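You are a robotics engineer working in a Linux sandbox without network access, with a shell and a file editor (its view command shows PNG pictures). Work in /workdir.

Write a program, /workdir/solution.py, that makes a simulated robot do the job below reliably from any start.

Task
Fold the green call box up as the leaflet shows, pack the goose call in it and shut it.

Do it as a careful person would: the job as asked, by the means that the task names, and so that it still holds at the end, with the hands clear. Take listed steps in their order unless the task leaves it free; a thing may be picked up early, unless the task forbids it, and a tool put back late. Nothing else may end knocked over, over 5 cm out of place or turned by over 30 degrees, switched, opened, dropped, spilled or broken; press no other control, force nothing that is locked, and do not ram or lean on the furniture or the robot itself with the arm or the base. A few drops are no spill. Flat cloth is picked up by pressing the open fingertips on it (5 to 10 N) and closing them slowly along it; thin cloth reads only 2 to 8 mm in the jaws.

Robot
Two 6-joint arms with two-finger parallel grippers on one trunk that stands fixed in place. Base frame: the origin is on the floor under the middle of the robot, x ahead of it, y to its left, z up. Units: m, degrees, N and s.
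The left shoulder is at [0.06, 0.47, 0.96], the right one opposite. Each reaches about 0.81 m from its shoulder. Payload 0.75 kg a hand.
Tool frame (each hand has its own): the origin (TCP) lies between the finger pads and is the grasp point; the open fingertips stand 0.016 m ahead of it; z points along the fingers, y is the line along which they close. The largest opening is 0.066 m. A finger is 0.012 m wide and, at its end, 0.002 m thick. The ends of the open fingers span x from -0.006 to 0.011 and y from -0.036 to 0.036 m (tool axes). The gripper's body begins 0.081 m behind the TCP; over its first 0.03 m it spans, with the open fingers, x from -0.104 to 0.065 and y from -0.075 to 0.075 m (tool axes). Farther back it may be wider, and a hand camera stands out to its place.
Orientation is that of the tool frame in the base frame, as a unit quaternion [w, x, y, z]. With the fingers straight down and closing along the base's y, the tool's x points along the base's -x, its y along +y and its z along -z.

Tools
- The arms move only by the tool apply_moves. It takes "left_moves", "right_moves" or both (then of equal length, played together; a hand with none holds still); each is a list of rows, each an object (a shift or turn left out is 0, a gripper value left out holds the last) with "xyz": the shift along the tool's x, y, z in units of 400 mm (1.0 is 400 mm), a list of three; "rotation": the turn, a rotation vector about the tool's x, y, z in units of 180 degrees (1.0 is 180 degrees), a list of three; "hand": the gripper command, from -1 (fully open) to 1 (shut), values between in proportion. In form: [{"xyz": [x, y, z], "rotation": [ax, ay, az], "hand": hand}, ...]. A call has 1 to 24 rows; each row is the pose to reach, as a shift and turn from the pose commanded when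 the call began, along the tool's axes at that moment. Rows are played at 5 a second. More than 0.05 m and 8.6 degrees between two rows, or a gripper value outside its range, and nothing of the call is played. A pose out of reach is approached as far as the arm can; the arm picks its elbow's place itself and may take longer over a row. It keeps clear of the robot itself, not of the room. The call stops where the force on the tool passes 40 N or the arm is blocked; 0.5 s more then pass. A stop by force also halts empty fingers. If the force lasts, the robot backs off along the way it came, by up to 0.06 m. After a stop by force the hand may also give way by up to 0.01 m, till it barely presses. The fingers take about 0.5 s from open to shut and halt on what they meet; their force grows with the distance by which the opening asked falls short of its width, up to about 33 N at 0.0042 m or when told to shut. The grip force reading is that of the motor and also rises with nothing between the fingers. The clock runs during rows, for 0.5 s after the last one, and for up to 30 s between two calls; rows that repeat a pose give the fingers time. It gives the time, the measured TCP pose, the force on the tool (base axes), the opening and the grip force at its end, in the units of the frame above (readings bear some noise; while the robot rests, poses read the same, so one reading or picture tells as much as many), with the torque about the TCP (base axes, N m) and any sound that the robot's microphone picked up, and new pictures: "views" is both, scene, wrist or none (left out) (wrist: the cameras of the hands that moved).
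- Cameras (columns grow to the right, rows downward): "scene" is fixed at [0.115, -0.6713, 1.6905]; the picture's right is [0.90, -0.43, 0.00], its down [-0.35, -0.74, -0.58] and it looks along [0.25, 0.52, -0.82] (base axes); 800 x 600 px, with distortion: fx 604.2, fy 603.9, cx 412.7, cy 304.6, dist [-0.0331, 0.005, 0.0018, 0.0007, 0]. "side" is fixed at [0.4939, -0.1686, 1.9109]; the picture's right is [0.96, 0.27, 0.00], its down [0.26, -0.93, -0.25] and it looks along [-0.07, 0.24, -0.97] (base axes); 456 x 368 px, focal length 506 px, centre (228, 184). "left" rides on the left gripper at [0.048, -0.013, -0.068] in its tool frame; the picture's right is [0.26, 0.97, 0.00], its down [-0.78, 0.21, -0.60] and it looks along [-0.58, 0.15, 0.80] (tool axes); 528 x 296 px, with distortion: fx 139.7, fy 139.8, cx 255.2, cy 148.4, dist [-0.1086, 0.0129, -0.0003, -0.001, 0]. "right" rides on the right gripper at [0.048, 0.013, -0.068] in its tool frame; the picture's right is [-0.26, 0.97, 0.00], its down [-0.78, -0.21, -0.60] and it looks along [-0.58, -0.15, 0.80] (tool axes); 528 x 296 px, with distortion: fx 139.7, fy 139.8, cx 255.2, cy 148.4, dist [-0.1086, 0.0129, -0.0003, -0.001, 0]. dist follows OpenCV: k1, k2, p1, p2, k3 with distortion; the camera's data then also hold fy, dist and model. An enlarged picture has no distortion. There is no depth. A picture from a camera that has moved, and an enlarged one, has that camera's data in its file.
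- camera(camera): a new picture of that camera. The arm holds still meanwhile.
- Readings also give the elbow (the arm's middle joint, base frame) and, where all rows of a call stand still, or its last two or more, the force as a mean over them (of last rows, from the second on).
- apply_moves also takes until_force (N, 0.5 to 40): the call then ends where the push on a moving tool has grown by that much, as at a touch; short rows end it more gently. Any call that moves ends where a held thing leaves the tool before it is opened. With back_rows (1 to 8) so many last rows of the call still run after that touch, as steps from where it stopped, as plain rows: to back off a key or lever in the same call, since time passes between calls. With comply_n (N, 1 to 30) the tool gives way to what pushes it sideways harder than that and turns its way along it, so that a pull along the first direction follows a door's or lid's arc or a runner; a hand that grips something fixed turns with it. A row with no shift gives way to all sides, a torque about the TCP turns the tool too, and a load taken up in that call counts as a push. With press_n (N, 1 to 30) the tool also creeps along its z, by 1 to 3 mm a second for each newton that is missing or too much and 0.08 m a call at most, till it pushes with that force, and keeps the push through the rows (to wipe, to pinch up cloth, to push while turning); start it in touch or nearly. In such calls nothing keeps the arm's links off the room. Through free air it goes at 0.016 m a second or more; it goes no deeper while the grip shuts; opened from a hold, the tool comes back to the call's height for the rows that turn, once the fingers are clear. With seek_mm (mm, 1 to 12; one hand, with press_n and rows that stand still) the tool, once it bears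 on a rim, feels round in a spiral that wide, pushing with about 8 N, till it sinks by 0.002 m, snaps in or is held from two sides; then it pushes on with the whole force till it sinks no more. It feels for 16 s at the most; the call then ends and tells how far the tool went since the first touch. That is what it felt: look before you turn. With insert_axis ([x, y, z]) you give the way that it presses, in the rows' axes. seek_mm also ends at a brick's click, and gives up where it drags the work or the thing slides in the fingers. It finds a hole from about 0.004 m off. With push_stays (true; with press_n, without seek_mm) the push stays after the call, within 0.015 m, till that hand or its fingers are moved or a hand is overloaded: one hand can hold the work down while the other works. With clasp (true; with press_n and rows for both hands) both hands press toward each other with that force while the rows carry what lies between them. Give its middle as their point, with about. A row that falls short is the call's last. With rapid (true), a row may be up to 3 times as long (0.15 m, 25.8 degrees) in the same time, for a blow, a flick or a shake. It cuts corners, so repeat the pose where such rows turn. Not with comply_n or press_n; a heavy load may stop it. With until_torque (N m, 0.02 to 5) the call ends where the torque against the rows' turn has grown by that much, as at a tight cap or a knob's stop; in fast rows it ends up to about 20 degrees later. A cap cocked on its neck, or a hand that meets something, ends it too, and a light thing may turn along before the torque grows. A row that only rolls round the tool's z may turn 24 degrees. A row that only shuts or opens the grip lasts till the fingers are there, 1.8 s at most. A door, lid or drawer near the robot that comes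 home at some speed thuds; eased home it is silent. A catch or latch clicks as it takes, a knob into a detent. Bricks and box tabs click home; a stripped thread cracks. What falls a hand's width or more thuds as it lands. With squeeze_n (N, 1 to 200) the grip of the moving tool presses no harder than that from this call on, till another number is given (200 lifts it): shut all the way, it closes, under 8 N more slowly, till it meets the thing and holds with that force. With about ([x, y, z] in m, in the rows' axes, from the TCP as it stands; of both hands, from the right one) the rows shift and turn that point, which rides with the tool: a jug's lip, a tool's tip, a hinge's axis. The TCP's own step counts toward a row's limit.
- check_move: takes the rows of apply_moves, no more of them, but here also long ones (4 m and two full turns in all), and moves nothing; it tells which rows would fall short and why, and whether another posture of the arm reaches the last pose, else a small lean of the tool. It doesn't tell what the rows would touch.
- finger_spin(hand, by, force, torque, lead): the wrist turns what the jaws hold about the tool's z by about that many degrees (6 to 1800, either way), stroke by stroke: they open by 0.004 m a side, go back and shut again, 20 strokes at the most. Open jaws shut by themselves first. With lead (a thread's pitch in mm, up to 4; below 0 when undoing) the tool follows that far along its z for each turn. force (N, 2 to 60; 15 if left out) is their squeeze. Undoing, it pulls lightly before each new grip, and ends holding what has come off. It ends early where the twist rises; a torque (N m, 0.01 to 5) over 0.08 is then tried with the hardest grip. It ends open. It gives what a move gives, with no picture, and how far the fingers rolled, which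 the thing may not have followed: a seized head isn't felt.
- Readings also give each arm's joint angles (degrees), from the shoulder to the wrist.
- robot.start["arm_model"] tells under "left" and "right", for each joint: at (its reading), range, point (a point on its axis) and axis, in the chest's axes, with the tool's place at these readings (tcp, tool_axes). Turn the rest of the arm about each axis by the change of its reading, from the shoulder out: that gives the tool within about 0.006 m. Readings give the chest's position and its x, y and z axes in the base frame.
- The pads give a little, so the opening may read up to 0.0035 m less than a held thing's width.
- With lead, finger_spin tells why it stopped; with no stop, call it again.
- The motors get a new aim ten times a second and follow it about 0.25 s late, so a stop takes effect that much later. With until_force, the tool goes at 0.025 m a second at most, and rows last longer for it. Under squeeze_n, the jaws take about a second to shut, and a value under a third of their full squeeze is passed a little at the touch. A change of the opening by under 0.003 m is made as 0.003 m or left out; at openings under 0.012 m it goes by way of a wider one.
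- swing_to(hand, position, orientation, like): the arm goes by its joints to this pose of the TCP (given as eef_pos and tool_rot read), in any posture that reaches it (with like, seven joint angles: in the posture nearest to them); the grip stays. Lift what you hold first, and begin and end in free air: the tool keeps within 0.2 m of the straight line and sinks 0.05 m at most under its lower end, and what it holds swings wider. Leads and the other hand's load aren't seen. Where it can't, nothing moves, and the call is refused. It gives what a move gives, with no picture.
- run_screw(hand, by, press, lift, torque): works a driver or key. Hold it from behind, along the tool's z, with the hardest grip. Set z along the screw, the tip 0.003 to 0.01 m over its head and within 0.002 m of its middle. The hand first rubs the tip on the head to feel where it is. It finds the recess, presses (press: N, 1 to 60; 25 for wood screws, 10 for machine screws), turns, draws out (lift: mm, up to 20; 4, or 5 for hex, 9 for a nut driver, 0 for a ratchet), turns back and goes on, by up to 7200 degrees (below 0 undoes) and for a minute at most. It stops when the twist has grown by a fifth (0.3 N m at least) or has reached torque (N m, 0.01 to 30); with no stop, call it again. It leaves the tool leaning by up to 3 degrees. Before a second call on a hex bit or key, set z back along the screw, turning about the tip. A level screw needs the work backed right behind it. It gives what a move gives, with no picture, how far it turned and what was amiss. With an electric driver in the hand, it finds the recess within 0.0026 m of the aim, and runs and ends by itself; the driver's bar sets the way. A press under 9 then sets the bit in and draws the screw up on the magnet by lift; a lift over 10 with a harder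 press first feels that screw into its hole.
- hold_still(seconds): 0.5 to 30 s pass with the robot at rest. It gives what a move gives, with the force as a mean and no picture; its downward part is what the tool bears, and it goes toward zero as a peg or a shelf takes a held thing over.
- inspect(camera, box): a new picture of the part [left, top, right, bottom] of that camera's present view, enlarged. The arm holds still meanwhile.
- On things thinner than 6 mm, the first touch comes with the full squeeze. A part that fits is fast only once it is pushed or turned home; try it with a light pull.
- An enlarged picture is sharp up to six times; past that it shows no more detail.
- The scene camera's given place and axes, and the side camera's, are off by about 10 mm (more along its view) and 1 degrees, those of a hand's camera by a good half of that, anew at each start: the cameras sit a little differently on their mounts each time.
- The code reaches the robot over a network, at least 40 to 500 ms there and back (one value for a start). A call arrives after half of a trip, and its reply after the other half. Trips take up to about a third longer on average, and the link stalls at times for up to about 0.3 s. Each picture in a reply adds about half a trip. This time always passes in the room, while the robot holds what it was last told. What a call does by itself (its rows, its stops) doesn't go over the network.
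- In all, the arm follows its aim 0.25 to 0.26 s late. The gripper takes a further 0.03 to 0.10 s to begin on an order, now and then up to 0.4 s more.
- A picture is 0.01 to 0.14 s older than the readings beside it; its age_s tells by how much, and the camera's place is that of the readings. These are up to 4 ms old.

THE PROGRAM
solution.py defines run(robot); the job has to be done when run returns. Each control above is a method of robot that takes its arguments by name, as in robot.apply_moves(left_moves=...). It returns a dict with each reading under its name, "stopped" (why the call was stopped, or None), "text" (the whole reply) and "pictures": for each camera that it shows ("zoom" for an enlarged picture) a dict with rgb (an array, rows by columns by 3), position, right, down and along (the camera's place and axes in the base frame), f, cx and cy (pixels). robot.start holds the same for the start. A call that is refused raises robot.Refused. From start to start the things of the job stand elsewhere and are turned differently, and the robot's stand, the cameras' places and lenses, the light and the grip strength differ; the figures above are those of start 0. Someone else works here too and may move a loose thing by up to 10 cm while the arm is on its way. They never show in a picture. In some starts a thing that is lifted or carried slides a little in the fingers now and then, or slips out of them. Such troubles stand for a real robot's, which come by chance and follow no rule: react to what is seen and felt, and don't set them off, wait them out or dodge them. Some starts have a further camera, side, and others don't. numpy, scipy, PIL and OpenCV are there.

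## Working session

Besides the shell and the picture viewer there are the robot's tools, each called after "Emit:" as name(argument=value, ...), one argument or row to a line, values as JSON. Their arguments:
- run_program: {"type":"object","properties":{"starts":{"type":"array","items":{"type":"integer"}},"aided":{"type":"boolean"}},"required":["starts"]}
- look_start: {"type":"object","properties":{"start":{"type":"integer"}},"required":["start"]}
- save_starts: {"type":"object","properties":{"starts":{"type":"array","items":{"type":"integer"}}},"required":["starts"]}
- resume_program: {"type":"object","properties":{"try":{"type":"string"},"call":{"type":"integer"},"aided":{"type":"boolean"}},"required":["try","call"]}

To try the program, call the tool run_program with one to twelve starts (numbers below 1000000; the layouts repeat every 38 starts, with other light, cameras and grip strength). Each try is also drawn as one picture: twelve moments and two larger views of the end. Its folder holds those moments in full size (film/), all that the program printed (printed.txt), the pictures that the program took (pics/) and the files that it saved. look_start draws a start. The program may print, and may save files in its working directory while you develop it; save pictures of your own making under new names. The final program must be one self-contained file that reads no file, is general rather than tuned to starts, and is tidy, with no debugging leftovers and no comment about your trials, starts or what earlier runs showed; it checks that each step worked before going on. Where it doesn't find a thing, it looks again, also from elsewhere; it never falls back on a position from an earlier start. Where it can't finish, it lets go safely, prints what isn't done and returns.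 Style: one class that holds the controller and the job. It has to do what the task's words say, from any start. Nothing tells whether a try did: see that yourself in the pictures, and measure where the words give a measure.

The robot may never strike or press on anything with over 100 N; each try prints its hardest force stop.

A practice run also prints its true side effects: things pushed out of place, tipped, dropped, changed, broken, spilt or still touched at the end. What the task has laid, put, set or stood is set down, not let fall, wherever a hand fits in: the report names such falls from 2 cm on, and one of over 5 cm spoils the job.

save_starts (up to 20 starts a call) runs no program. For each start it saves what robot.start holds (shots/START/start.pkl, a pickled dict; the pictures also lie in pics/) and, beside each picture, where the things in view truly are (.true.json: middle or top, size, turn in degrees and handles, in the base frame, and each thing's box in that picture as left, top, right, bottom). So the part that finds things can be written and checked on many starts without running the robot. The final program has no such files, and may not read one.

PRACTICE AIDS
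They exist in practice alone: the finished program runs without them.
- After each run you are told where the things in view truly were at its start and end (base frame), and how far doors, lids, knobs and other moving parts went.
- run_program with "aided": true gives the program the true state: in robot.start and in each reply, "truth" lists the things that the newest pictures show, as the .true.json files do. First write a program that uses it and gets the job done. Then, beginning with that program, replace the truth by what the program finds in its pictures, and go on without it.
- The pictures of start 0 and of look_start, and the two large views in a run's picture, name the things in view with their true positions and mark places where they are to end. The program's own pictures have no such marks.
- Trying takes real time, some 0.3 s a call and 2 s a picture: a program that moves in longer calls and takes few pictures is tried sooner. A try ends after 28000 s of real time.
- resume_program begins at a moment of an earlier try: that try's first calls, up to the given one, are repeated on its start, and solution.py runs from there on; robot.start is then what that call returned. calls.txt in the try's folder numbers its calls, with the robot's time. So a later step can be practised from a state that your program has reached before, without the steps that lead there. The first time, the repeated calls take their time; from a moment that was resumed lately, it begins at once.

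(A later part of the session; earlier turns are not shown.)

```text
truly, at the end (base frame, m): green call box middle [0.355, 0.018, 0.741], turned -89.0 degrees; goose call middle [0.361, 0.01, 0.759], turned 91.0 degrees; green call box inside top [0.359, 0.018, 0.743], turned -89.0 degrees; green call box right wall top middle [0.356, -0.077, 0.802], turned to 92.6 degrees (shut 90.0, open 0.0); green call box left wall top middle [0.353, 0.113, 0.802], turned to 91.4 degrees (shut 90.0, open 0.0); green call box right outer wall middle [0.356, -0.08, 0.772], turned to 89.6 degrees (shut 90.0, open 0.0); green call box right front ear middle [0.327, -0.077, 0.771], turned to 89.9 degrees (shut 90.0, open 0.0); green call box left outer wall middle [0.353, 0.117, 0.772], turned to 89.6 degrees (shut 90.0, open 0.0); green call box right inner wall middle [0.356, -0.073, 0.773], turned to 86.7 degrees (shut 90.0, open 0.0); green call box right lid wing middle [0.357, -0.067, 0.778], turned to 95.7 degrees (shut 90.0, open 0.0); green call box left front ear middle [0.324, 0.113, 0.771], turned to 89.5 degrees (shut 90.0, open 0.0); green call box left inner wall middle [0.353, 0.109, 0.773], turned to 87.9 degrees (shut 90.0, open 0.0); green call box left lid wing middle [0.355, 0.103, 0.778], turned to 94.7 degrees (shut 90.0, open 0.0); green call box right back ear middle [0.385, -0.076, 0.77], turned to 89.9 degrees (shut 90.0, open 0.0); green call box lid middle [0.355, 0.018, 0.8], turned to 91.5 degrees (shut 90.0, open 0.0); green call box front wall middle [0.303, 0.017, 0.772], turned to 89.2 degrees (shut 90.0, open 0.0)
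truly, parts that move: green call box left outer wall turns from 90 (shut) to 0 (open) degrees: -0 at the start, -0 to 90.7 on the way, 89.6 at the end; green call box left back ear turns from 90 (shut) to 0 (open) degrees: 0 at the start, -38.5 to 163.7 on the way, 89.5 at the end; green call box left wall top turns from 90 (shut) to 0 (open) degrees: -0 at the start, -0.2 to 98.4 on the way, 91.4 at the end; green call box left inner wall turns from 90 (shut) to 0 (open) degrees: -0 at the start, -0.1 to 107.8 on the way, 87.9 at the end; green call box left front ear turns from 90 (shut) to 0 (open) degrees: -0 at the start, -27.8 to 172 on the way, 89.5 at the end; green call box back wall turns from 90 (shut) to 0 (open) degrees: -0 at the start, -0.3 to 150.6 on the way, 91.2 at the end; green call box right inner wall turns from 90 (shut) to 0 (open) degrees: -0 at the start, -0 to 107 on the way, 86.7 at the end; green call box right wall top turns from 90 (shut) to 0 (open) degrees: -0 at the start, -0.1 to 98.7 on the way, 92.6 at the end
The box is folded, packed and shut.

start 101: the program ran to its end; ended at 925 s after 421 calls; force stops 1, the hardest at 40 N; side effects: none; picture: runs/085_start101/film.png
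truly, at the start (base frame, m): green call box middle [0.295, 0.186, 0.741], turned -109.0 degrees; goose call middle [0.404, -0.226, 0.756], turned -167.0 degrees; green call box inside top [0.299, 0.184, 0.743], turned -109.0 degrees; green call box right back ear middle [0.334, 0.048, 0.741], turned to 0.0 degrees (shut 90.0, open 0.0); green call box right lid wing middle [0.414, 0.03, 0.741], turned to 0.0 degrees (shut 90.0, open 0.0); green call box right inner wall middle [0.232, 0.0, 0.741], turned to -0.0 degrees (shut 90.0, open 0.0); green call box right wall top middle [0.243, 0.031, 0.741], turned to -0.0 degrees (shut 90.0, open 0.0); green call box right outer wall middle [0.254, 0.063, 0.741], turned to -0.0 degrees (shut 90.0, open 0.0); green call box lid middle [0.449, 0.133, 0.741], turned to -0.0 degrees (shut 90.0, open 0.0); green call box back wall middle [0.373, 0.159, 0.741], turned to -0.0 degrees (shut 90.0, open 0.0); green call box left back ear middle [0.409, 0.271, 0.741], turned to 0.0 degrees (shut 90.0, open 0.0); green call box left inner wall middle [0.358, 0.371, 0.741], turned to -0.0 degrees (shut 90.0, open 0.0); green call box left wall top middle [0.347, 0.34, 0.741], turned to -0.0 degrees (shut 90.0, open 0.0); green call box right front ear middle [0.181, 0.1, 0.741], turned to -0.0 degrees (shut 90.0, open 0.0); green call box left outer wall middle [0.337, 0.308, 0.741], turned to -0.0 degrees (shut 90.0, open 0.0); green call box left lid wing middle [0.484, 0.237, 0.741], turned to 0.0 degrees (shut 90.0, open 0.0)
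truly, at the end (base frame, m): green call box middle [0.372, 0.02, 0.741], turned -97.0 degrees; goose call middle [0.373, 0.012, 0.759], turned -95.0 degrees; green call box inside top [0.376, 0.019, 0.743], turned -97.0 degrees; green call box right lid wing middle [0.358, -0.064, 0.814], turned to 95.9 degrees (shut 90.0, open 0.0); green call box right wall top middle [0.36, -0.075, 0.802], turned to 91.7 degrees (shut 90.0, open 0.0); green call box left lid wing middle [0.38, 0.104, 0.814], turned to 95.6 degrees (shut 90.0, open 0.0); green call box left wall top middle [0.384, 0.114, 0.802], turned to 91.5 degrees (shut 90.0, open 0.0); green call box right outer wall middle [0.359, -0.078, 0.772], turned to 89.6 degrees (shut 90.0, open 0.0); green call box right inner wall middle [0.36, -0.071, 0.773], turned to 87.6 degrees (shut 90.0, open 0.0); green call box right back ear middle [0.388, -0.078, 0.77], turned to 89.5 degrees (shut 90.0, open 0.0); green call box left front ear middle [0.356, 0.117, 0.77], turned to 89.7 degrees (shut 90.0, open 0.0); green call box right front ear middle [0.331, -0.071, 0.77], turned to 90.0 degrees (shut 90.0, open 0.0); green call box left outer wall middle [0.384, 0.117, 0.772], turned to 89.6 degrees (shut 90.0, open 0.0); green call box left inner wall middle [0.384, 0.11, 0.773], turned to 87.8 degrees (shut 90.0, open 0.0); green call box left back ear middle [0.412, 0.11, 0.77], turned to 89.5 degrees (shut 90.0, open 0.0); green call box tuck flap middle [0.316, 0.027, 0.857], turned to 45.4 degrees (shut 90.0, open 0.0)
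truly, parts that move: green call box right back ear turns from 90 (shut) to 0 (open) degrees: 0 at the start, -28.1 to 161.7 on the way, 89.5 at the end; green call box right lid wing turns from 90 (shut) to 0 (open) degrees: 0 at the start, -0.4 to 163.3 on the way, 95.9 at the end; green call box right inner wall turns from 90 (shut) to 0 (open) degrees: -0 at the start, -0 to 107.2 on the way, 87.6 at the end; green call box right wall top turns from 90 (shut) to 0 (open) degrees: -0 at the start, -0.1 to 98.9 on the way, 91.7 at the end; green call box right outer wall turns from 90 (shut) to 0 (open) degrees: -0 at the start, -0 to 90.6 on the way, 89.6 at the end; green call box lid turns from 90 (shut) to 0 (open) degrees: -0 at the start, -92.1 to 87.6 on the way, 52.7 at the end; green call box back wall turns from 90 (shut) to 0 (open) degrees: -0 at the start, -4.7 to 148.3 on the way, 91.3 at the end; green call box left back ear turns from 90 (shut) to 0 (open) degrees: 0 at the start, -28.1 to 161.4 on the way, 89.5 at the end

start 102: the program ran to its end; ended at 637 s after 319 calls; force stops 0; side effects: none; picture: runs/085_start102/film.png
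truly, at the start (base frame, m): green call box middle [0.296, 0.186, 0.741], turned -69.0 degrees; goose call middle [0.349, -0.154, 0.756], turned -178.0 degrees; green call box inside top [0.3, 0.188, 0.743], turned -69.0 degrees; green call box right inner wall middle [0.365, 0.003, 0.741], turned to -0.0 degrees (shut 90.0, open 0.0); green call box right wall top middle [0.353, 0.034, 0.741], turned to -0.0 degrees (shut 90.0, open 0.0); green call box right outer wall middle [0.341, 0.065, 0.741], turned to -0.0 degrees (shut 90.0, open 0.0); green call box right front ear middle [0.262, 0.048, 0.741], turned to -0.0 degrees (shut 90.0, open 0.0); green call box right back ear middle [0.413, 0.104, 0.741], turned to 0.0 degrees (shut 90.0, open 0.0); green call box left back ear middle [0.33, 0.324, 0.741], turned to 0.0 degrees (shut 90.0, open 0.0); green call box left lid wing middle [0.41, 0.345, 0.741], turned to 0.0 degrees (shut 90.0, open 0.0); green call box left outer wall middle [0.251, 0.307, 0.741], turned to -0.0 degrees (shut 90.0, open 0.0); green call box back wall middle [0.373, 0.215, 0.741], turned to -0.0 degrees (shut 90.0, open 0.0); green call box lid middle [0.448, 0.243, 0.741], turned to -0.0 degrees (shut 90.0, open 0.0); green call box left wall top middle [0.239, 0.339, 0.741], turned to -0.0 degrees (shut 90.0, open 0.0); green call box right lid wing middle [0.487, 0.141, 0.741], turned to 0.0 degrees (shut 90.0, open 0.0); green call box left inner wall middle [0.228, 0.37, 0.741], turned to -0.0 degrees (shut 90.0, open 0.0)
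truly, at the end (base frame, m): green call box middle [0.356, 0.017, 0.741], turned -90.0 degrees; goose call middle [0.656, -0.259, 0.756], turned -91.0 degrees; green call box inside top [0.36, 0.017, 0.743], turned -90.0 degrees; green call box left lid wing middle [0.429, 0.102, 0.853], turned to 95.9 degrees (shut 90.0, open 0.0); green call box left wall top middle [0.356, 0.112, 0.802], turned to 93.6 degrees (shut 90.0, open 0.0); green call box left outer wall middle [0.356, 0.115, 0.772], turned to 89.6 degrees (shut 90.0, open 0.0); green call box left front ear middle [0.327, 0.112, 0.77], turned to 89.7 degrees (shut 90.0, open 0.0); green call box left inner wall middle [0.356, 0.108, 0.772], turned to 85.7 degrees (shut 90.0, open 0.0); green call box left back ear middle [0.385, 0.112, 0.771], turned to 89.4 degrees (shut 90.0, open 0.0); green call box right wall top middle [0.357, -0.078, 0.802], turned to 93.2 degrees (shut 90.0, open 0.0); green call box right lid wing middle [0.43, -0.067, 0.853], turned to 96.1 degrees (shut 90.0, open 0.0); green call box right outer wall middle [0.357, -0.082, 0.772], turned to 89.6 degrees (shut 90.0, open 0.0); green call box right front ear middle [0.328, -0.078, 0.77], turned to 89.6 degrees (shut 90.0, open 0.0); green call box right inner wall middle [0.357, -0.075, 0.772], turned to 86.1 degrees (shut 90.0, open 0.0); green call box right back ear middle [0.386, -0.078, 0.771], turned to 89.4 degrees (shut 90.0, open 0.0); green call box tuck flap middle [0.474, 0.018, 0.896], turned to 64.2 degrees (shut 90.0, open 0.0)
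truly, parts that move: green call box right inner wall turns from 90 (shut) to 0 (open) degrees: -0 at the start, -0.1 to 106.9 on the way, 86.1 at the end; green call box right wall top turns from 90 (shut) to 0 (open) degrees: -0 at the start, -0.1 to 98.6 on the way, 93.2 at the end; green call box right outer wall turns from 90 (shut) to 0 (open) degrees: -0 at the start, -0 to 90.6 on the way, 89.6 at the end; green call box right front ear turns from 90 (shut) to 0 (open) degrees: -0 at the start, -30.3 to 172 on the way, 89.6 at the end; green call box right back ear turns from 90 (shut) to 0 (open) degrees: 0 at the start, -34.5 to 162.5 on the way, 89.4 at the end; green call box left back ear turns from 90 (shut) to 0 (open) degrees: 0 at the start, -34.5 to 165.4 on the way, 89.4 at the end; green call box left lid wing turns from 90 (shut) to 0 (open) degrees: 0 at the start, -0.1 to 163.4 on the way, 95.9 at the end; green call box left outer wall turns from 90 (shut) to 0 (open) degrees: -0 at the start, -0 to 90.8 on the way, 89.6 at the end
Not done: pack the call, shut the lid (the goose call is out of reach).

start 103: the program ran to its end; ended at 675 s after 318 calls; force stops 0; side effects: none; picture: runs/085_start103/film.png
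truly, at the start (base frame, m): green call box middle [0.355, 0.16, 0.741], turned -79.0 degrees; goose call middle [0.666, -0.172, 0.756], turned -178.0 degrees; green call box inside top [0.359, 0.161, 0.743], turned -79.0 degrees; green call box left outer wall middle [0.33, 0.286, 0.741], turned to -0.0 degrees (shut 90.0, open 0.0); green call box left back ear middle [0.412, 0.291, 0.741], turned to 0.0 degrees (shut 90.0, open 0.0); green call box left wall top middle [0.324, 0.32, 0.741], turned to -0.0 degrees (shut 90.0, open 0.0); green call box left inner wall middle [0.317, 0.352, 0.741], turned to -0.0 degrees (shut 90.0, open 0.0); green call box left front ear middle [0.254, 0.259, 0.741], turned to -0.0 degrees (shut 90.0, open 0.0); green call box back wall middle [0.436, 0.176, 0.741], turned to -0.0 degrees (shut 90.0, open 0.0); green call box left lid wing middle [0.494, 0.298, 0.741], turned to 0.0 degrees (shut 90.0, open 0.0); green call box front wall middle [0.275, 0.144, 0.741], turned to 0.0 degrees (shut 90.0, open 0.0); green call box lid middle [0.515, 0.191, 0.741], turned to -0.0 degrees (shut 90.0, open 0.0); green call box right back ear middle [0.457, 0.06, 0.741], turned to 0.0 degrees (shut 90.0, open 0.0); green call box right outer wall middle [0.38, 0.033, 0.741], turned to -0.0 degrees (shut 90.0, open 0.0); green call box tuck flap middle [0.59, 0.206, 0.741], turned to -0.0 degrees (shut 90.0, open 0.0); green call box right front ear middle [0.299, 0.029, 0.741], turned to -0.0 degrees (shut 90.0, open 0.0)
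truly, at the end (base frame, m): green call box middle [0.38, 0.039, 0.741], turned -90.0 degrees; goose call middle [0.54, -0.188, 0.756], turned -91.0 degrees; green call box inside top [0.384, 0.039, 0.743], turned -90.0 degrees; green call box left wall top middle [0.379, 0.134, 0.802], turned to 93.2 degrees (shut 90.0, open 0.0); green call box left lid wing middle [0.453, 0.124, 0.853], turned to 94.6 degrees (shut 90.0, open 0.0); green call box left outer wall middle [0.379, 0.138, 0.772], turned to 89.6 degrees (shut 90.0, open 0.0); green call box left front ear middle [0.351, 0.134, 0.77], turned to 89.7 degrees (shut 90.0, open 0.0); green call box left inner wall middle [0.379, 0.131, 0.772], turned to 86.1 degrees (shut 90.0, open 0.0); green call box left back ear middle [0.408, 0.134, 0.771], turned to 89.4 degrees (shut 90.0, open 0.0); green call box right wall top middle [0.38, -0.056, 0.802], turned to 92.9 degrees (shut 90.0, open 0.0); green call box right lid wing middle [0.453, -0.045, 0.853], turned to 95.9 degrees (shut 90.0, open 0.0); green call box right outer wall middle [0.38, -0.059, 0.772], turned to 89.6 degrees (shut 90.0, open 0.0); green call box right front ear middle [0.351, -0.056, 0.77], turned to 89.9 degrees (shut 90.0, open 0.0); green call box tuck flap middle [0.497, 0.039, 0.896], turned to 64.2 degrees (shut 90.0, open 0.0); green call box right inner wall middle [0.38, -0.052, 0.772], turned to 86.4 degrees (shut 90.0, open 0.0); green call box right back ear middle [0.409, -0.056, 0.771], turned to 89.5 degrees (shut 90.0, open 0.0)
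truly, parts that move: green call box left outer wall turns from 90 (shut) to 0 (open) degrees: -0 at the start, -0.1 to 90.8 on the way, 89.6 at the end; green call box left back ear turns from 90 (shut) to 0 (open) degrees: 0 at the start, -35.1 to 162 on the way, 89.4 at the end; green call box left wall top turns from 90 (shut) to 0 (open) degrees: -0 at the start, -0.1 to 98.4 on the way, 93.2 at the end; green call box left inner wall turns from 90 (shut) to 0 (open) degrees: -0 at the start, -0.1 to 107.1 on the way, 86.1 at the end; green call box left front ear turns from 90 (shut) to 0 (open) degrees: -0 at the start, -32.3 to 172 on the way, 89.7 at the end; green call box back wall turns from 90 (shut) to 0 (open) degrees: -0 at the start, -0.4 to 149.8 on the way, 89.8 at the end; green call box left lid wing turns from 90 (shut) to 0 (open) degrees: 0 at the start, 0 to 160.5 on the way, 94.6 at the end; green call box front wall turns from 90 (shut) to 0 (open) degrees: 0 at the start, 0 to 149.5 on the way, 90.5 at the end
Not done: pack the call, shut the lid (the goose call is not to be seen).

start 104: the program ran to its end; ended at 920 s after 373 calls; force stops 1, the hardest at 40 N; side effects: none; picture: runs/085_start104/film.png
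truly, at the start (base frame, m): green call box middle [0.337, 0.19, 0.741], turned -56.0 degrees; goose call middle [0.369, -0.172, 0.756], turned -25.0 degrees; green call box inside top [0.341, 0.192, 0.743], turned -56.0 degrees; green call box left back ear middle [0.339, 0.332, 0.741], turned to 0.0 degrees (shut 90.0, open 0.0); green call box left lid wing middle [0.411, 0.371, 0.741], turned to 0.0 degrees (shut 90.0, open 0.0); green call box left outer wall middle [0.265, 0.297, 0.741], turned to -0.0 degrees (shut 90.0, open 0.0); green call box back wall middle [0.406, 0.236, 0.741], turned to -0.0 degrees (shut 90.0, open 0.0); green call box left wall top middle [0.247, 0.325, 0.741], turned to -0.0 degrees (shut 90.0, open 0.0); green call box lid middle [0.472, 0.281, 0.741], turned to -0.0 degrees (shut 90.0, open 0.0); green call box left inner wall middle [0.228, 0.352, 0.741], turned to -0.0 degrees (shut 90.0, open 0.0); green call box left front ear middle [0.205, 0.243, 0.741], turned to -0.0 degrees (shut 90.0, open 0.0); green call box tuck flap middle [0.536, 0.323, 0.741], turned to -0.0 degrees (shut 90.0, open 0.0); green call box right front ear middle [0.336, 0.047, 0.741], turned to -0.0 degrees (shut 90.0, open 0.0); green call box front wall middle [0.27, 0.144, 0.741], turned to 0.0 degrees (shut 90.0, open 0.0); green call box right back ear middle [0.47, 0.137, 0.741], turned to 0.0 degrees (shut 90.0, open 0.0); green call box right lid wing middle [0.533, 0.19, 0.741], turned to 0.0 degrees (shut 90.0, open 0.0)
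truly, at the end (base frame, m): green call box middle [0.351, 0.012, 0.741], turned -91.0 degrees; goose call middle [0.354, 0.008, 0.759], turned -90.0 degrees; green call box right wall top middle [0.349, -0.083, 0.802], turned to 94.0 degrees (shut 90.0, open 0.0); green call box left wall top middle [0.353, 0.107, 0.802], turned to 93.2 degrees (shut 90.0, open 0.0); green call box right outer wall middle [0.349, -0.087, 0.772], turned to 89.6 degrees (shut 90.0, open 0.0); green call box left outer wall middle [0.353, 0.11, 0.772], turned to 89.6 degrees (shut 90.0, open 0.0); green call box right inner wall middle [0.35, -0.079, 0.772], turned to 85.3 degrees (shut 90.0, open 0.0); green call box right lid wing middle [0.351, -0.073, 0.778], turned to 95.7 degrees (shut 90.0, open 0.0); green call box left front ear middle [0.323, 0.108, 0.771], turned to 89.5 degrees (shut 90.0, open 0.0); green call box left inner wall middle [0.353, 0.103, 0.772], turned to 86.1 degrees (shut 90.0, open 0.0); green call box right back ear middle [0.378, -0.083, 0.77], turned to 90.0 degrees (shut 90.0, open 0.0); green call box left back ear middle [0.381, 0.107, 0.77], turned to 89.5 degrees (shut 90.0, open 0.0); green call box lid middle [0.351, 0.012, 0.8], turned to 91.5 degrees (shut 90.0, open 0.0); green call box front wall middle [0.299, 0.013, 0.772], turned to 89.2 degrees (shut 90.0, open 0.0); green call box tuck flap middle [0.302, 0.013, 0.771], turned to 88.1 degrees (shut 90.0, open 0.0); green call box back wall middle [0.402, 0.011, 0.772], turned to 91.2 degrees (shut 90.0, open 0.0)
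truly, parts that move: green call box left back ear turns from 90 (shut) to 0 (open) degrees: 0 at the start, -30.6 to 161.5 on the way, 89.5 at the end; green call box left lid wing turns from 90 (shut) to 0 (open) degrees: 0 at the start, -0.1 to 161 on the way, 95 at the end; green call box left outer wall turns from 90 (shut) to 0 (open) degrees: -0 at the start, -0 to 90.8 on the way, 89.6 at the end; green call box back wall turns from 90 (shut) to 0 (open) degrees: -0 at the start, -0.5 to 148.8 on the way, 91.2 at the end; green call box left wall top turns from 90 (shut) to 0 (open) degrees: -0 at the start, -0.1 to 96.9 on the way, 93.2 at the end; green call box lid turns from 90 (shut) to 0 (open) degrees: -0 at the start, -92.3 to 91.5 on the way, 91.5 at the end; green call box left inner wall turns from 90 (shut) to 0 (open) degrees: -0 at the start, -0.1 to 108.3 on the way, 86.1 at the end; green call box left front ear turns from 90 (shut) to 0 (open) degrees: -0 at the start, -28.7 to 172 on the way, 89.5 at the end
The box is folded, packed and shut.

start 105: the program ran to its end; ended at 877 s after 412 calls; force stops 1, the hardest at 40 N; side effects: none; picture: runs/085_start105/film.png
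truly, at the start (base frame, m): green call box middle [0.322, 0.083, 0.741], turned -118.0 degrees; goose call middle [0.374, -0.213, 0.756], turned 178.0 degrees; green call box inside top [0.326, 0.081, 0.743], turned -118.0 degrees; green call box left outer wall middle [0.384, 0.197, 0.741], turned to -0.0 degrees (shut 90.0, open 0.0); green call box left wall top middle [0.4, 0.226, 0.741], turned to -0.0 degrees (shut 90.0, open 0.0); green call box left front ear middle [0.307, 0.225, 0.741], turned to -0.0 degrees (shut 90.0, open 0.0); green call box left back ear middle [0.449, 0.148, 0.741], turned to 0.0 degrees (shut 90.0, open 0.0); green call box left inner wall middle [0.415, 0.255, 0.741], turned to -0.0 degrees (shut 90.0, open 0.0); green call box front wall middle [0.25, 0.122, 0.741], turned to 0.0 degrees (shut 90.0, open 0.0); green call box back wall middle [0.395, 0.044, 0.741], turned to -0.0 degrees (shut 90.0, open 0.0); green call box left lid wing middle [0.517, 0.102, 0.741], turned to 0.0 degrees (shut 90.0, open 0.0); green call box lid middle [0.465, 0.006, 0.741], turned to -0.0 degrees (shut 90.0, open 0.0); green call box right back ear middle [0.337, -0.059, 0.741], turned to 0.0 degrees (shut 90.0, open 0.0); green call box right lid wing middle [0.413, -0.09, 0.741], turned to 0.0 degrees (shut 90.0, open 0.0); green call box right inner wall middle [0.229, -0.089, 0.741], turned to -0.0 degrees (shut 90.0, open 0.0); green call box right wall top middle [0.245, -0.06, 0.741], turned to -0.0 degrees (shut 90.0, open 0.0)
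truly, at the end (base frame, m): green call box middle [0.365, 0.018, 0.741], turned -96.0 degrees; goose call middle [0.366, 0.008, 0.759], turned 85.0 degrees; green call box inside top [0.369, 0.017, 0.743], turned -96.0 degrees; green call box left lid wing middle [0.371, 0.103, 0.815], turned to 95.6 degrees (shut 90.0, open 0.0); green call box right lid wing middle [0.353, -0.067, 0.815], turned to 94.5 degrees (shut 90.0, open 0.0); green call box right wall top middle [0.355, -0.077, 0.802], turned to 92.7 degrees (shut 90.0, open 0.0); green call box left wall top middle [0.375, 0.113, 0.802], turned to 91.1 degrees (shut 90.0, open 0.0); green call box left front ear middle [0.347, 0.115, 0.77], turned to 89.5 degrees (shut 90.0, open 0.0); green call box right outer wall middle [0.355, -0.08, 0.772], turned to 89.6 degrees (shut 90.0, open 0.0); green call box left outer wall middle [0.376, 0.116, 0.772], turned to 89.6 degrees (shut 90.0, open 0.0); green call box right inner wall middle [0.356, -0.073, 0.773], turned to 86.6 degrees (shut 90.0, open 0.0); green call box left inner wall middle [0.375, 0.109, 0.773], turned to 88.3 degrees (shut 90.0, open 0.0); green call box right back ear middle [0.383, -0.08, 0.77], turned to 89.5 degrees (shut 90.0, open 0.0); green call box right front ear middle [0.327, -0.074, 0.77], turned to 89.9 degrees (shut 90.0, open 0.0); green call box left back ear middle [0.404, 0.109, 0.77], turned to 89.5 degrees (shut 90.0, open 0.0); green call box tuck flap middle [0.31, 0.024, 0.856], turned to 49.4 degrees (shut 90.0, open 0.0)
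truly, parts that move: green call box left outer wall turns from 90 (shut) to 0 (open) degrees: -0 at the start, -0 to 90.8 on the way, 89.6 at the end; green call box left wall top turns from 90 (shut) to 0 (open) degrees: -0 at the start, -0.1 to 95.7 on the way, 91.1 at the end; green call box left front ear turns from 90 (shut) to 0 (open) degrees: -0 at the start, -27.8 to 172 on the way, 89.5 at the end; green call box left back ear turns from 90 (shut) to 0 (open) degrees: 0 at the start, -27.3 to 164.7 on the way, 89.5 at the end; green call box left inner wall turns from 90 (shut) to 0 (open) degrees: -0 at the start, -0.1 to 106.4 on the way, 88.3 at the end; green call box front wall turns from 90 (shut) to 0 (open) degrees: 0 at the start, 0 to 148.4 on the way, 90.9 at the end; green call box back wall turns from 90 (shut) to 0 (open) degrees: -0 at the start, -0.3 to 147.5 on the way, 91.3 at the end; green call box left lid wing turns from 90 (shut) to 0 (open) degrees: 0 at the start, 0 to 165.9 on the way, 95.6 at the end

start 106: the program ran to its end; ended at 822 s after 362 calls; force stops 1, the hardest at 40 N; side effects: none; picture: runs/085_start106/film.png
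truly, at the start (base frame, m): green call box middle [0.371, 0.125, 0.741], turned -127.0 degrees; goose call middle [0.576, -0.109, 0.756], turned 174.0 degrees; green call box inside top [0.374, 0.123, 0.743], turned -127.0 degrees; green call box left inner wall middle [0.489, 0.282, 0.741], turned to -0.0 degrees (shut 90.0, open 0.0); green call box left wall top middle [0.469, 0.255, 0.741], turned to -0.0 degrees (shut 90.0, open 0.0); green call box right lid wing middle [0.435, -0.06, 0.741], turned to 0.0 degrees (shut 90.0, open 0.0); green call box left front ear middle [0.377, 0.267, 0.741], turned to -0.0 degrees (shut 90.0, open 0.0); green call box left outer wall middle [0.448, 0.228, 0.741], turned to -0.0 degrees (shut 90.0, open 0.0); green call box right back ear middle [0.365, -0.017, 0.741], turned to 0.0 degrees (shut 90.0, open 0.0); green call box right inner wall middle [0.253, -0.031, 0.741], turned to -0.0 degrees (shut 90.0, open 0.0); green call box left back ear middle [0.506, 0.171, 0.741], turned to 0.0 degrees (shut 90.0, open 0.0); green call box right wall top middle [0.273, -0.005, 0.741], turned to -0.0 degrees (shut 90.0, open 0.0); green call box right outer wall middle [0.293, 0.022, 0.741], turned to -0.0 degrees (shut 90.0, open 0.0); green call box lid middle [0.501, 0.027, 0.741], turned to -0.0 degrees (shut 90.0, open 0.0); green call box tuck flap middle [0.562, -0.019, 0.741], turned to -0.0 degrees (shut 90.0, open 0.0); green call box back wall middle [0.437, 0.076, 0.741], turned to -0.0 degrees (shut 90.0, open 0.0)
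truly, at the end (base frame, m): green call box middle [0.351, 0.018, 0.741], turned -90.0 degrees; goose call middle [0.35, 0.015, 0.759], turned -91.0 degrees; green call box inside top [0.355, 0.018, 0.743], turned -90.0 degrees; green call box right wall top middle [0.351, -0.077, 0.802], turned to 92.8 degrees (shut 90.0, open 0.0); green call box left wall top middle [0.351, 0.113, 0.802], turned to 91.5 degrees (shut 90.0, open 0.0); green call box right outer wall middle [0.351, -0.081, 0.772], turned to 89.6 degrees (shut 90.0, open 0.0); green call box left outer wall middle [0.351, 0.116, 0.772], turned to 89.6 degrees (shut 90.0, open 0.0); green call box right front ear middle [0.321, -0.077, 0.771], turned to 89.9 degrees (shut 90.0, open 0.0); green call box left front ear middle [0.322, 0.113, 0.771], turned to 89.5 degrees (shut 90.0, open 0.0); green call box right inner wall middle [0.351, -0.074, 0.773], turned to 86.5 degrees (shut 90.0, open 0.0); green call box right lid wing middle [0.352, -0.067, 0.778], turned to 96.0 degrees (shut 90.0, open 0.0); green call box left inner wall middle [0.351, 0.109, 0.773], turned to 87.8 degrees (shut 90.0, open 0.0); green call box left lid wing middle [0.353, 0.103, 0.778], turned to 94.5 degrees (shut 90.0, open 0.0); green call box right back ear middle [0.379, -0.077, 0.77], turned to 89.9 degrees (shut 90.0, open 0.0); green call box left back ear middle [0.379, 0.113, 0.77], turned to 89.5 degrees (shut 90.0, open 0.0); green call box lid middle [0.351, 0.018, 0.8], turned to 91.5 degrees (shut 90.0, open 0.0)
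truly, parts that move: green call box left inner wall turns from 90 (shut) to 0 (open) degrees: -0 at the start, -0.1 to 108.9 on the way, 87.8 at the end; green call box left wall top turns from 90 (shut) to 0 (open) degrees: -0 at the start, -0.1 to 94.9 on the way, 91.5 at the end; green call box right lid wing turns from 90 (shut) to 0 (open) degrees: 0 at the start, 0 to 163.4 on the way, 96 at the end; green call box left front ear turns from 90 (shut) to 0 (open) degrees: -0 at the start, -31 to 172 on the way, 89.5 at the end; green call box left outer wall turns from 90 (shut) to 0 (open) degrees: -0 at the start, -0 to 90.8 on the way, 89.6 at the end; green call box right back ear turns from 90 (shut) to 0 (open) degrees: 0 at the start, -27 to 162.5 on the way, 89.9 at the end; green call box right inner wall turns from 90 (shut) to 0 (open) degrees: -0 at the start, -0.1 to 108.8 on the way, 86.5 at the end; green call box left back ear turns from 90 (shut) to 0 (open) degrees: 0 at the start, -27 to 164 on the way, 89.5 at the end
The box is folded, packed and shut.

start 107: the program ran to its end; ended at 1026 s after 428 calls; force stops 1, the hardest at 40 N; side effects: none; picture: runs/085_start107/film.png
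truly, at the start (base frame, m): green call box middle [0.324, 0.154, 0.741], turned -81.0 degrees; goose call middle [0.556, -0.1, 0.756], turned -138.0 degrees; green call box inside top [0.328, 0.155, 0.743], turned -81.0 degrees; green call box left back ear middle [0.385, 0.283, 0.741], turned to 0.0 degrees (shut 90.0, open 0.0); green call box left lid wing middle [0.468, 0.287, 0.741], turned to 0.0 degrees (shut 90.0, open 0.0); green call box back wall middle [0.405, 0.167, 0.741], turned to -0.0 degrees (shut 90.0, open 0.0); green call box lid middle [0.484, 0.179, 0.741], turned to -0.0 degrees (shut 90.0, open 0.0); green call box left outer wall middle [0.304, 0.282, 0.741], turned to -0.0 degrees (shut 90.0, open 0.0); green call box right inner wall middle [0.354, -0.039, 0.741], turned to -0.0 degrees (shut 90.0, open 0.0); green call box right front ear middle [0.262, 0.026, 0.741], turned to -0.0 degrees (shut 90.0, open 0.0); green call box right wall top middle [0.349, -0.007, 0.741], turned to -0.0 degrees (shut 90.0, open 0.0); green call box left wall top middle [0.299, 0.315, 0.741], turned to -0.0 degrees (shut 90.0, open 0.0); green call box right outer wall middle [0.343, 0.027, 0.741], turned to -0.0 degrees (shut 90.0, open 0.0); green call box left inner wall middle [0.294, 0.348, 0.741], turned to -0.0 degrees (shut 90.0, open 0.0); green call box tuck flap middle [0.56, 0.191, 0.741], turned to -0.0 degrees (shut 90.0, open 0.0); green call box left front ear middle [0.226, 0.258, 0.741], turned to -0.0 degrees (shut 90.0, open 0.0)
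truly, at the end (base frame, m): green call box middle [0.349, 0.019, 0.741], turned -90.0 degrees; goose call middle [0.35, 0.01, 0.759], turned -90.0 degrees; green call box right wall top middle [0.349, -0.076, 0.802], turned to 93.0 degrees (shut 90.0, open 0.0); green call box left wall top middle [0.348, 0.114, 0.802], turned to 92.7 degrees (shut 90.0, open 0.0); green call box right outer wall middle [0.349, -0.079, 0.772], turned to 89.6 degrees (shut 90.0, open 0.0); green call box left outer wall middle [0.348, 0.118, 0.772], turned to 89.6 degrees (shut 90.0, open 0.0); green call box left front ear middle [0.319, 0.114, 0.771], turned to 89.5 degrees (shut 90.0, open 0.0); green call box right front ear middle [0.32, -0.076, 0.771], turned to 89.8 degrees (shut 90.0, open 0.0); green call box left lid wing middle [0.35, 0.106, 0.778], turned to 89.0 degrees (shut 90.0, open 0.0); green call box right inner wall middle [0.349, -0.072, 0.772], turned to 86.3 degrees (shut 90.0, open 0.0); green call box right lid wing middle [0.35, -0.066, 0.778], turned to 95.8 degrees (shut 90.0, open 0.0); green call box left inner wall middle [0.348, 0.11, 0.773], turned to 86.6 degrees (shut 90.0, open 0.0); green call box right back ear middle [0.378, -0.076, 0.77], turned to 89.7 degrees (shut 90.0, open 0.0); green call box left back ear middle [0.377, 0.114, 0.77], turned to 89.5 degrees (shut 90.0, open 0.0); green call box lid middle [0.349, 0.019, 0.8], turned to 91.5 degrees (shut 90.0, open 0.0); green call box front wall middle [0.297, 0.019, 0.772], turned to 89.2 degrees (shut 90.0, open 0.0)
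truly, parts that move: green call box left back ear turns from 90 (shut) to 0 (open) degrees: 0 at the start, -40.7 to 163.7 on the way, 89.5 at the end; green call box left lid wing turns from 90 (shut) to 0 (open) degrees: 0 at the start, -0.5 to 158.1 on the way, 89 at the end; green call box back wall turns from 90 (shut) to 0 (open) degrees: -0 at the start, -0.3 to 151.2 on the way, 91.2 at the end; green call box lid turns from 90 (shut) to 0 (open) degrees: -0 at the start, -92 to 91.5 on the way, 91.5 at the end; green call box left outer wall turns from 90 (shut) to 0 (open) degrees: -0 at the start, -0.7 to 90.7 on the way, 89.6 at the end; green call box right inner wall turns from 90 (shut) to 0 (open) degrees: -0 at the start, -0.1 to 107 on the way, 86.3 at the end; green call box right front ear turns from 90 (shut) to 0 (open) degrees: -0 at the start, -30.4 to 172 on the way, 89.8 at the end; green call box right wall top turns from 90 (shut) to 0 (open) degrees: -0 at the start, -0.1 to 98.6 on the way, 93 at the end
The box is folded, packed and shut.

start 108: the program ran to its end; ended at 977 s after 388 calls; force stops 0; side effects: none; picture: runs/085_start108/film.png
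truly, at the start (base frame, m): green call box middle [0.313, 0.112, 0.741], turned -128.0 degrees; goose call middle [0.404, -0.19, 0.756], turned 104.0 degrees; green call box inside top [0.317, 0.11, 0.743], turned -128.0 degrees; green call box right lid wing middle [0.375, -0.074, 0.741], turned to 0.0 degrees (shut 90.0, open 0.0); green call box right back ear middle [0.305, -0.03, 0.741], turned to 0.0 degrees (shut 90.0, open 0.0); green call box lid middle [0.442, 0.013, 0.741], turned to -0.0 degrees (shut 90.0, open 0.0); green call box right outer wall middle [0.235, 0.01, 0.741], turned to -0.0 degrees (shut 90.0, open 0.0); green call box right wall top middle [0.214, -0.017, 0.741], turned to -0.0 degrees (shut 90.0, open 0.0); green call box back wall middle [0.378, 0.062, 0.741], turned to -0.0 degrees (shut 90.0, open 0.0); green call box right inner wall middle [0.194, -0.043, 0.741], turned to -0.0 degrees (shut 90.0, open 0.0); green call box left outer wall middle [0.392, 0.214, 0.741], turned to -0.0 degrees (shut 90.0, open 0.0); green call box tuck flap middle [0.503, -0.034, 0.741], turned to -0.0 degrees (shut 90.0, open 0.0); green call box left wall top middle [0.413, 0.241, 0.741], turned to -0.0 degrees (shut 90.0, open 0.0); green call box left front ear middle [0.322, 0.255, 0.741], turned to -0.0 degrees (shut 90.0, open 0.0); green call box left back ear middle [0.449, 0.156, 0.741], turned to 0.0 degrees (shut 90.0, open 0.0); green call box left inner wall middle [0.433, 0.267, 0.741], turned to -0.0 degrees (shut 90.0, open 0.0)
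truly, at the end (base frame, m): green call box middle [0.366, 0.017, 0.741], turned -97.0 degrees; goose call middle [0.368, 0.004, 0.759], turned 84.0 degrees; green call box inside top [0.37, 0.016, 0.743], turned -97.0 degrees; green call box right lid wing middle [0.353, -0.067, 0.814], turned to 95.6 degrees (shut 90.0, open 0.0); green call box right wall top middle [0.354, -0.078, 0.802], turned to 92.6 degrees (shut 90.0, open 0.0); green call box left lid wing middle [0.373, 0.102, 0.814], turned to 94.7 degrees (shut 90.0, open 0.0); green call box left wall top middle [0.378, 0.111, 0.802], turned to 91.9 degrees (shut 90.0, open 0.0); green call box right outer wall middle [0.354, -0.081, 0.772], turned to 89.6 degrees (shut 90.0, open 0.0); green call box right inner wall middle [0.355, -0.074, 0.773], turned to 86.7 degrees (shut 90.0, open 0.0); green call box left front ear middle [0.349, 0.114, 0.77], turned to 89.7 degrees (shut 90.0, open 0.0); green call box right back ear middle [0.383, -0.081, 0.77], turned to 89.6 degrees (shut 90.0, open 0.0); green call box right front ear middle [0.326, -0.074, 0.77], turned to 90.0 degrees (shut 90.0, open 0.0); green call box left outer wall middle [0.378, 0.114, 0.772], turned to 89.6 degrees (shut 90.0, open 0.0); green call box left inner wall middle [0.377, 0.107, 0.773], turned to 87.4 degrees (shut 90.0, open 0.0); green call box left back ear middle [0.406, 0.108, 0.77], turned to 89.5 degrees (shut 90.0, open 0.0); green call box tuck flap middle [0.31, 0.024, 0.855], turned to 49.6 degrees (shut 90.0, open 0.0)
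truly, parts that move: green call box right lid wing turns from 90 (shut) to 0 (open) degrees: 0 at the start, -0.1 to 162.8 on the way, 95.6 at the end; green call box right back ear turns from 90 (shut) to 0 (open) degrees: 0 at the start, -38.2 to 162.3 on the way, 89.6 at the end; green call box lid turns from 90 (shut) to 0 (open) degrees: -0 at the start, -91 to 87.4 on the way, 52.6 at the end; green call box right outer wall turns from 90 (shut) to 0 (open) degrees: -0 at the start, -0 to 90.6 on the way, 89.6 at the end; green call box right wall top turns from 90 (shut) to 0 (open) degrees: -0 at the start, -0 to 98.6 on the way, 92.6 at the end; green call box back wall turns from 90 (shut) to 0 (open) degrees: -0 at the start, -0.3 to 150.6 on the way, 91.3 at the end; green call box right inner wall turns from 90 (shut) to 0 (open) degrees: -0 at the start, -0.1 to 109.1 on the way, 86.7 at the end; green call box left outer wall turns from 90 (shut) to 0 (open) degrees: -0 at the start, -0 to 90.8 on the way, 89.6 at the end

start 109: the program ran to its end; ended at 761 s after 357 calls; force stops 1, the hardest at 40 N; side effects: none; picture: runs/085_start109/film.png
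truly, at the start (base frame, m): green call box middle [0.28, 0.081, 0.741], turned -60.0 degrees; goose call middle [0.325, -0.167, 0.756], turned 109.0 degrees; green call box inside top [0.284, 0.083, 0.743], turned -60.0 degrees; green call box left lid wing middle [0.366, 0.257, 0.741], turned to 0.0 degrees (shut 90.0, open 0.0); green call box left back ear middle [0.291, 0.223, 0.741], turned to 0.0 degrees (shut 90.0, open 0.0); green call box right inner wall middle [0.378, -0.088, 0.741], turned to -0.0 degrees (shut 90.0, open 0.0); green call box lid middle [0.421, 0.163, 0.741], turned to -0.0 degrees (shut 90.0, open 0.0); green call box right wall top middle [0.362, -0.06, 0.741], turned to -0.0 degrees (shut 90.0, open 0.0); green call box back wall middle [0.351, 0.123, 0.741], turned to -0.0 degrees (shut 90.0, open 0.0); green call box right outer wall middle [0.345, -0.03, 0.741], turned to -0.0 degrees (shut 90.0, open 0.0); green call box right front ear middle [0.269, -0.061, 0.741], turned to -0.0 degrees (shut 90.0, open 0.0); green call box tuck flap middle [0.487, 0.201, 0.741], turned to -0.0 degrees (shut 90.0, open 0.0); green call box left outer wall middle [0.216, 0.193, 0.741], turned to -0.0 degrees (shut 90.0, open 0.0); green call box right back ear middle [0.409, 0.02, 0.741], turned to 0.0 degrees (shut 90.0, open 0.0); green call box left wall top middle [0.199, 0.222, 0.741], turned to -0.0 degrees (shut 90.0, open 0.0); green call box left inner wall middle [0.182, 0.251, 0.741], turned to -0.0 degrees (shut 90.0, open 0.0)
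truly, at the end (base frame, m): green call box middle [0.362, 0.022, 0.741], turned -92.0 degrees; goose call middle [0.367, 0.013, 0.759], turned 88.0 degrees; green call box inside top [0.366, 0.022, 0.743], turned -92.0 degrees; green call box right wall top middle [0.359, -0.073, 0.802], turned to 93.1 degrees (shut 90.0, open 0.0); green call box left wall top middle [0.365, 0.118, 0.802], turned to 91.9 degrees (shut 90.0, open 0.0); green call box right outer wall middle [0.359, -0.076, 0.772], turned to 89.6 degrees (shut 90.0, open 0.0); green call box left outer wall middle [0.365, 0.121, 0.772], turned to 89.6 degrees (shut 90.0, open 0.0); green call box right front ear middle [0.33, -0.072, 0.771], turned to 89.9 degrees (shut 90.0, open 0.0); green call box right inner wall middle [0.359, -0.069, 0.772], turned to 86.3 degrees (shut 90.0, open 0.0); green call box right lid wing middle [0.361, -0.061, 0.778], turned to 98.0 degrees (shut 90.0, open 0.0); green call box left inner wall middle [0.365, 0.114, 0.773], turned to 87.4 degrees (shut 90.0, open 0.0); green call box right back ear middle [0.388, -0.073, 0.77], turned to 89.7 degrees (shut 90.0, open 0.0); green call box left lid wing middle [0.366, 0.107, 0.778], turned to 96.0 degrees (shut 90.0, open 0.0); green call box left back ear middle [0.393, 0.117, 0.77], turned to 89.5 degrees (shut 90.0, open 0.0); green call box lid middle [0.362, 0.022, 0.8], turned to 91.5 degrees (shut 90.0, open 0.0); green call box front wall middle [0.31, 0.024, 0.772], turned to 89.2 degrees (shut 90.0, open 0.0)
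truly, parts that move: green call box left lid wing turns from 90 (shut) to 0 (open) degrees: 0 at the start, 0 to 163.4 on the way, 96 at the end; green call box left back ear turns from 90 (shut) to 0 (open) degrees: 0 at the start, -27.8 to 163.1 on the way, 89.5 at the end; green call box right inner wall turns from 90 (shut) to 0 (open) degrees: -0 at the start, -0.1 to 106.7 on the way, 86.3 at the end; green call box lid turns from 90 (shut) to 0 (open) degrees: -0 at the start, -88.1 to 91.5 on the way, 91.5 at the end; green call box right wall top turns from 90 (shut) to 0 (open) degrees: -0 at the start, -0.1 to 98.6 on the way, 93.1 at the end; green call box back wall turns from 90 (shut) to 0 (open) degrees: -0 at the start, -0.3 to 148.2 on the way, 91.2 at the end; green call box right outer wall turns from 90 (shut) to 0 (open) degrees: -0 at the start, -0 to 90.6 on the way, 89.6 at the end; green call box right front ear turns from 90 (shut) to 0 (open) degrees: -0 at the start, -29.7 to 172 on the way, 89.9 at the end
The box is folded, packed and shut.
```

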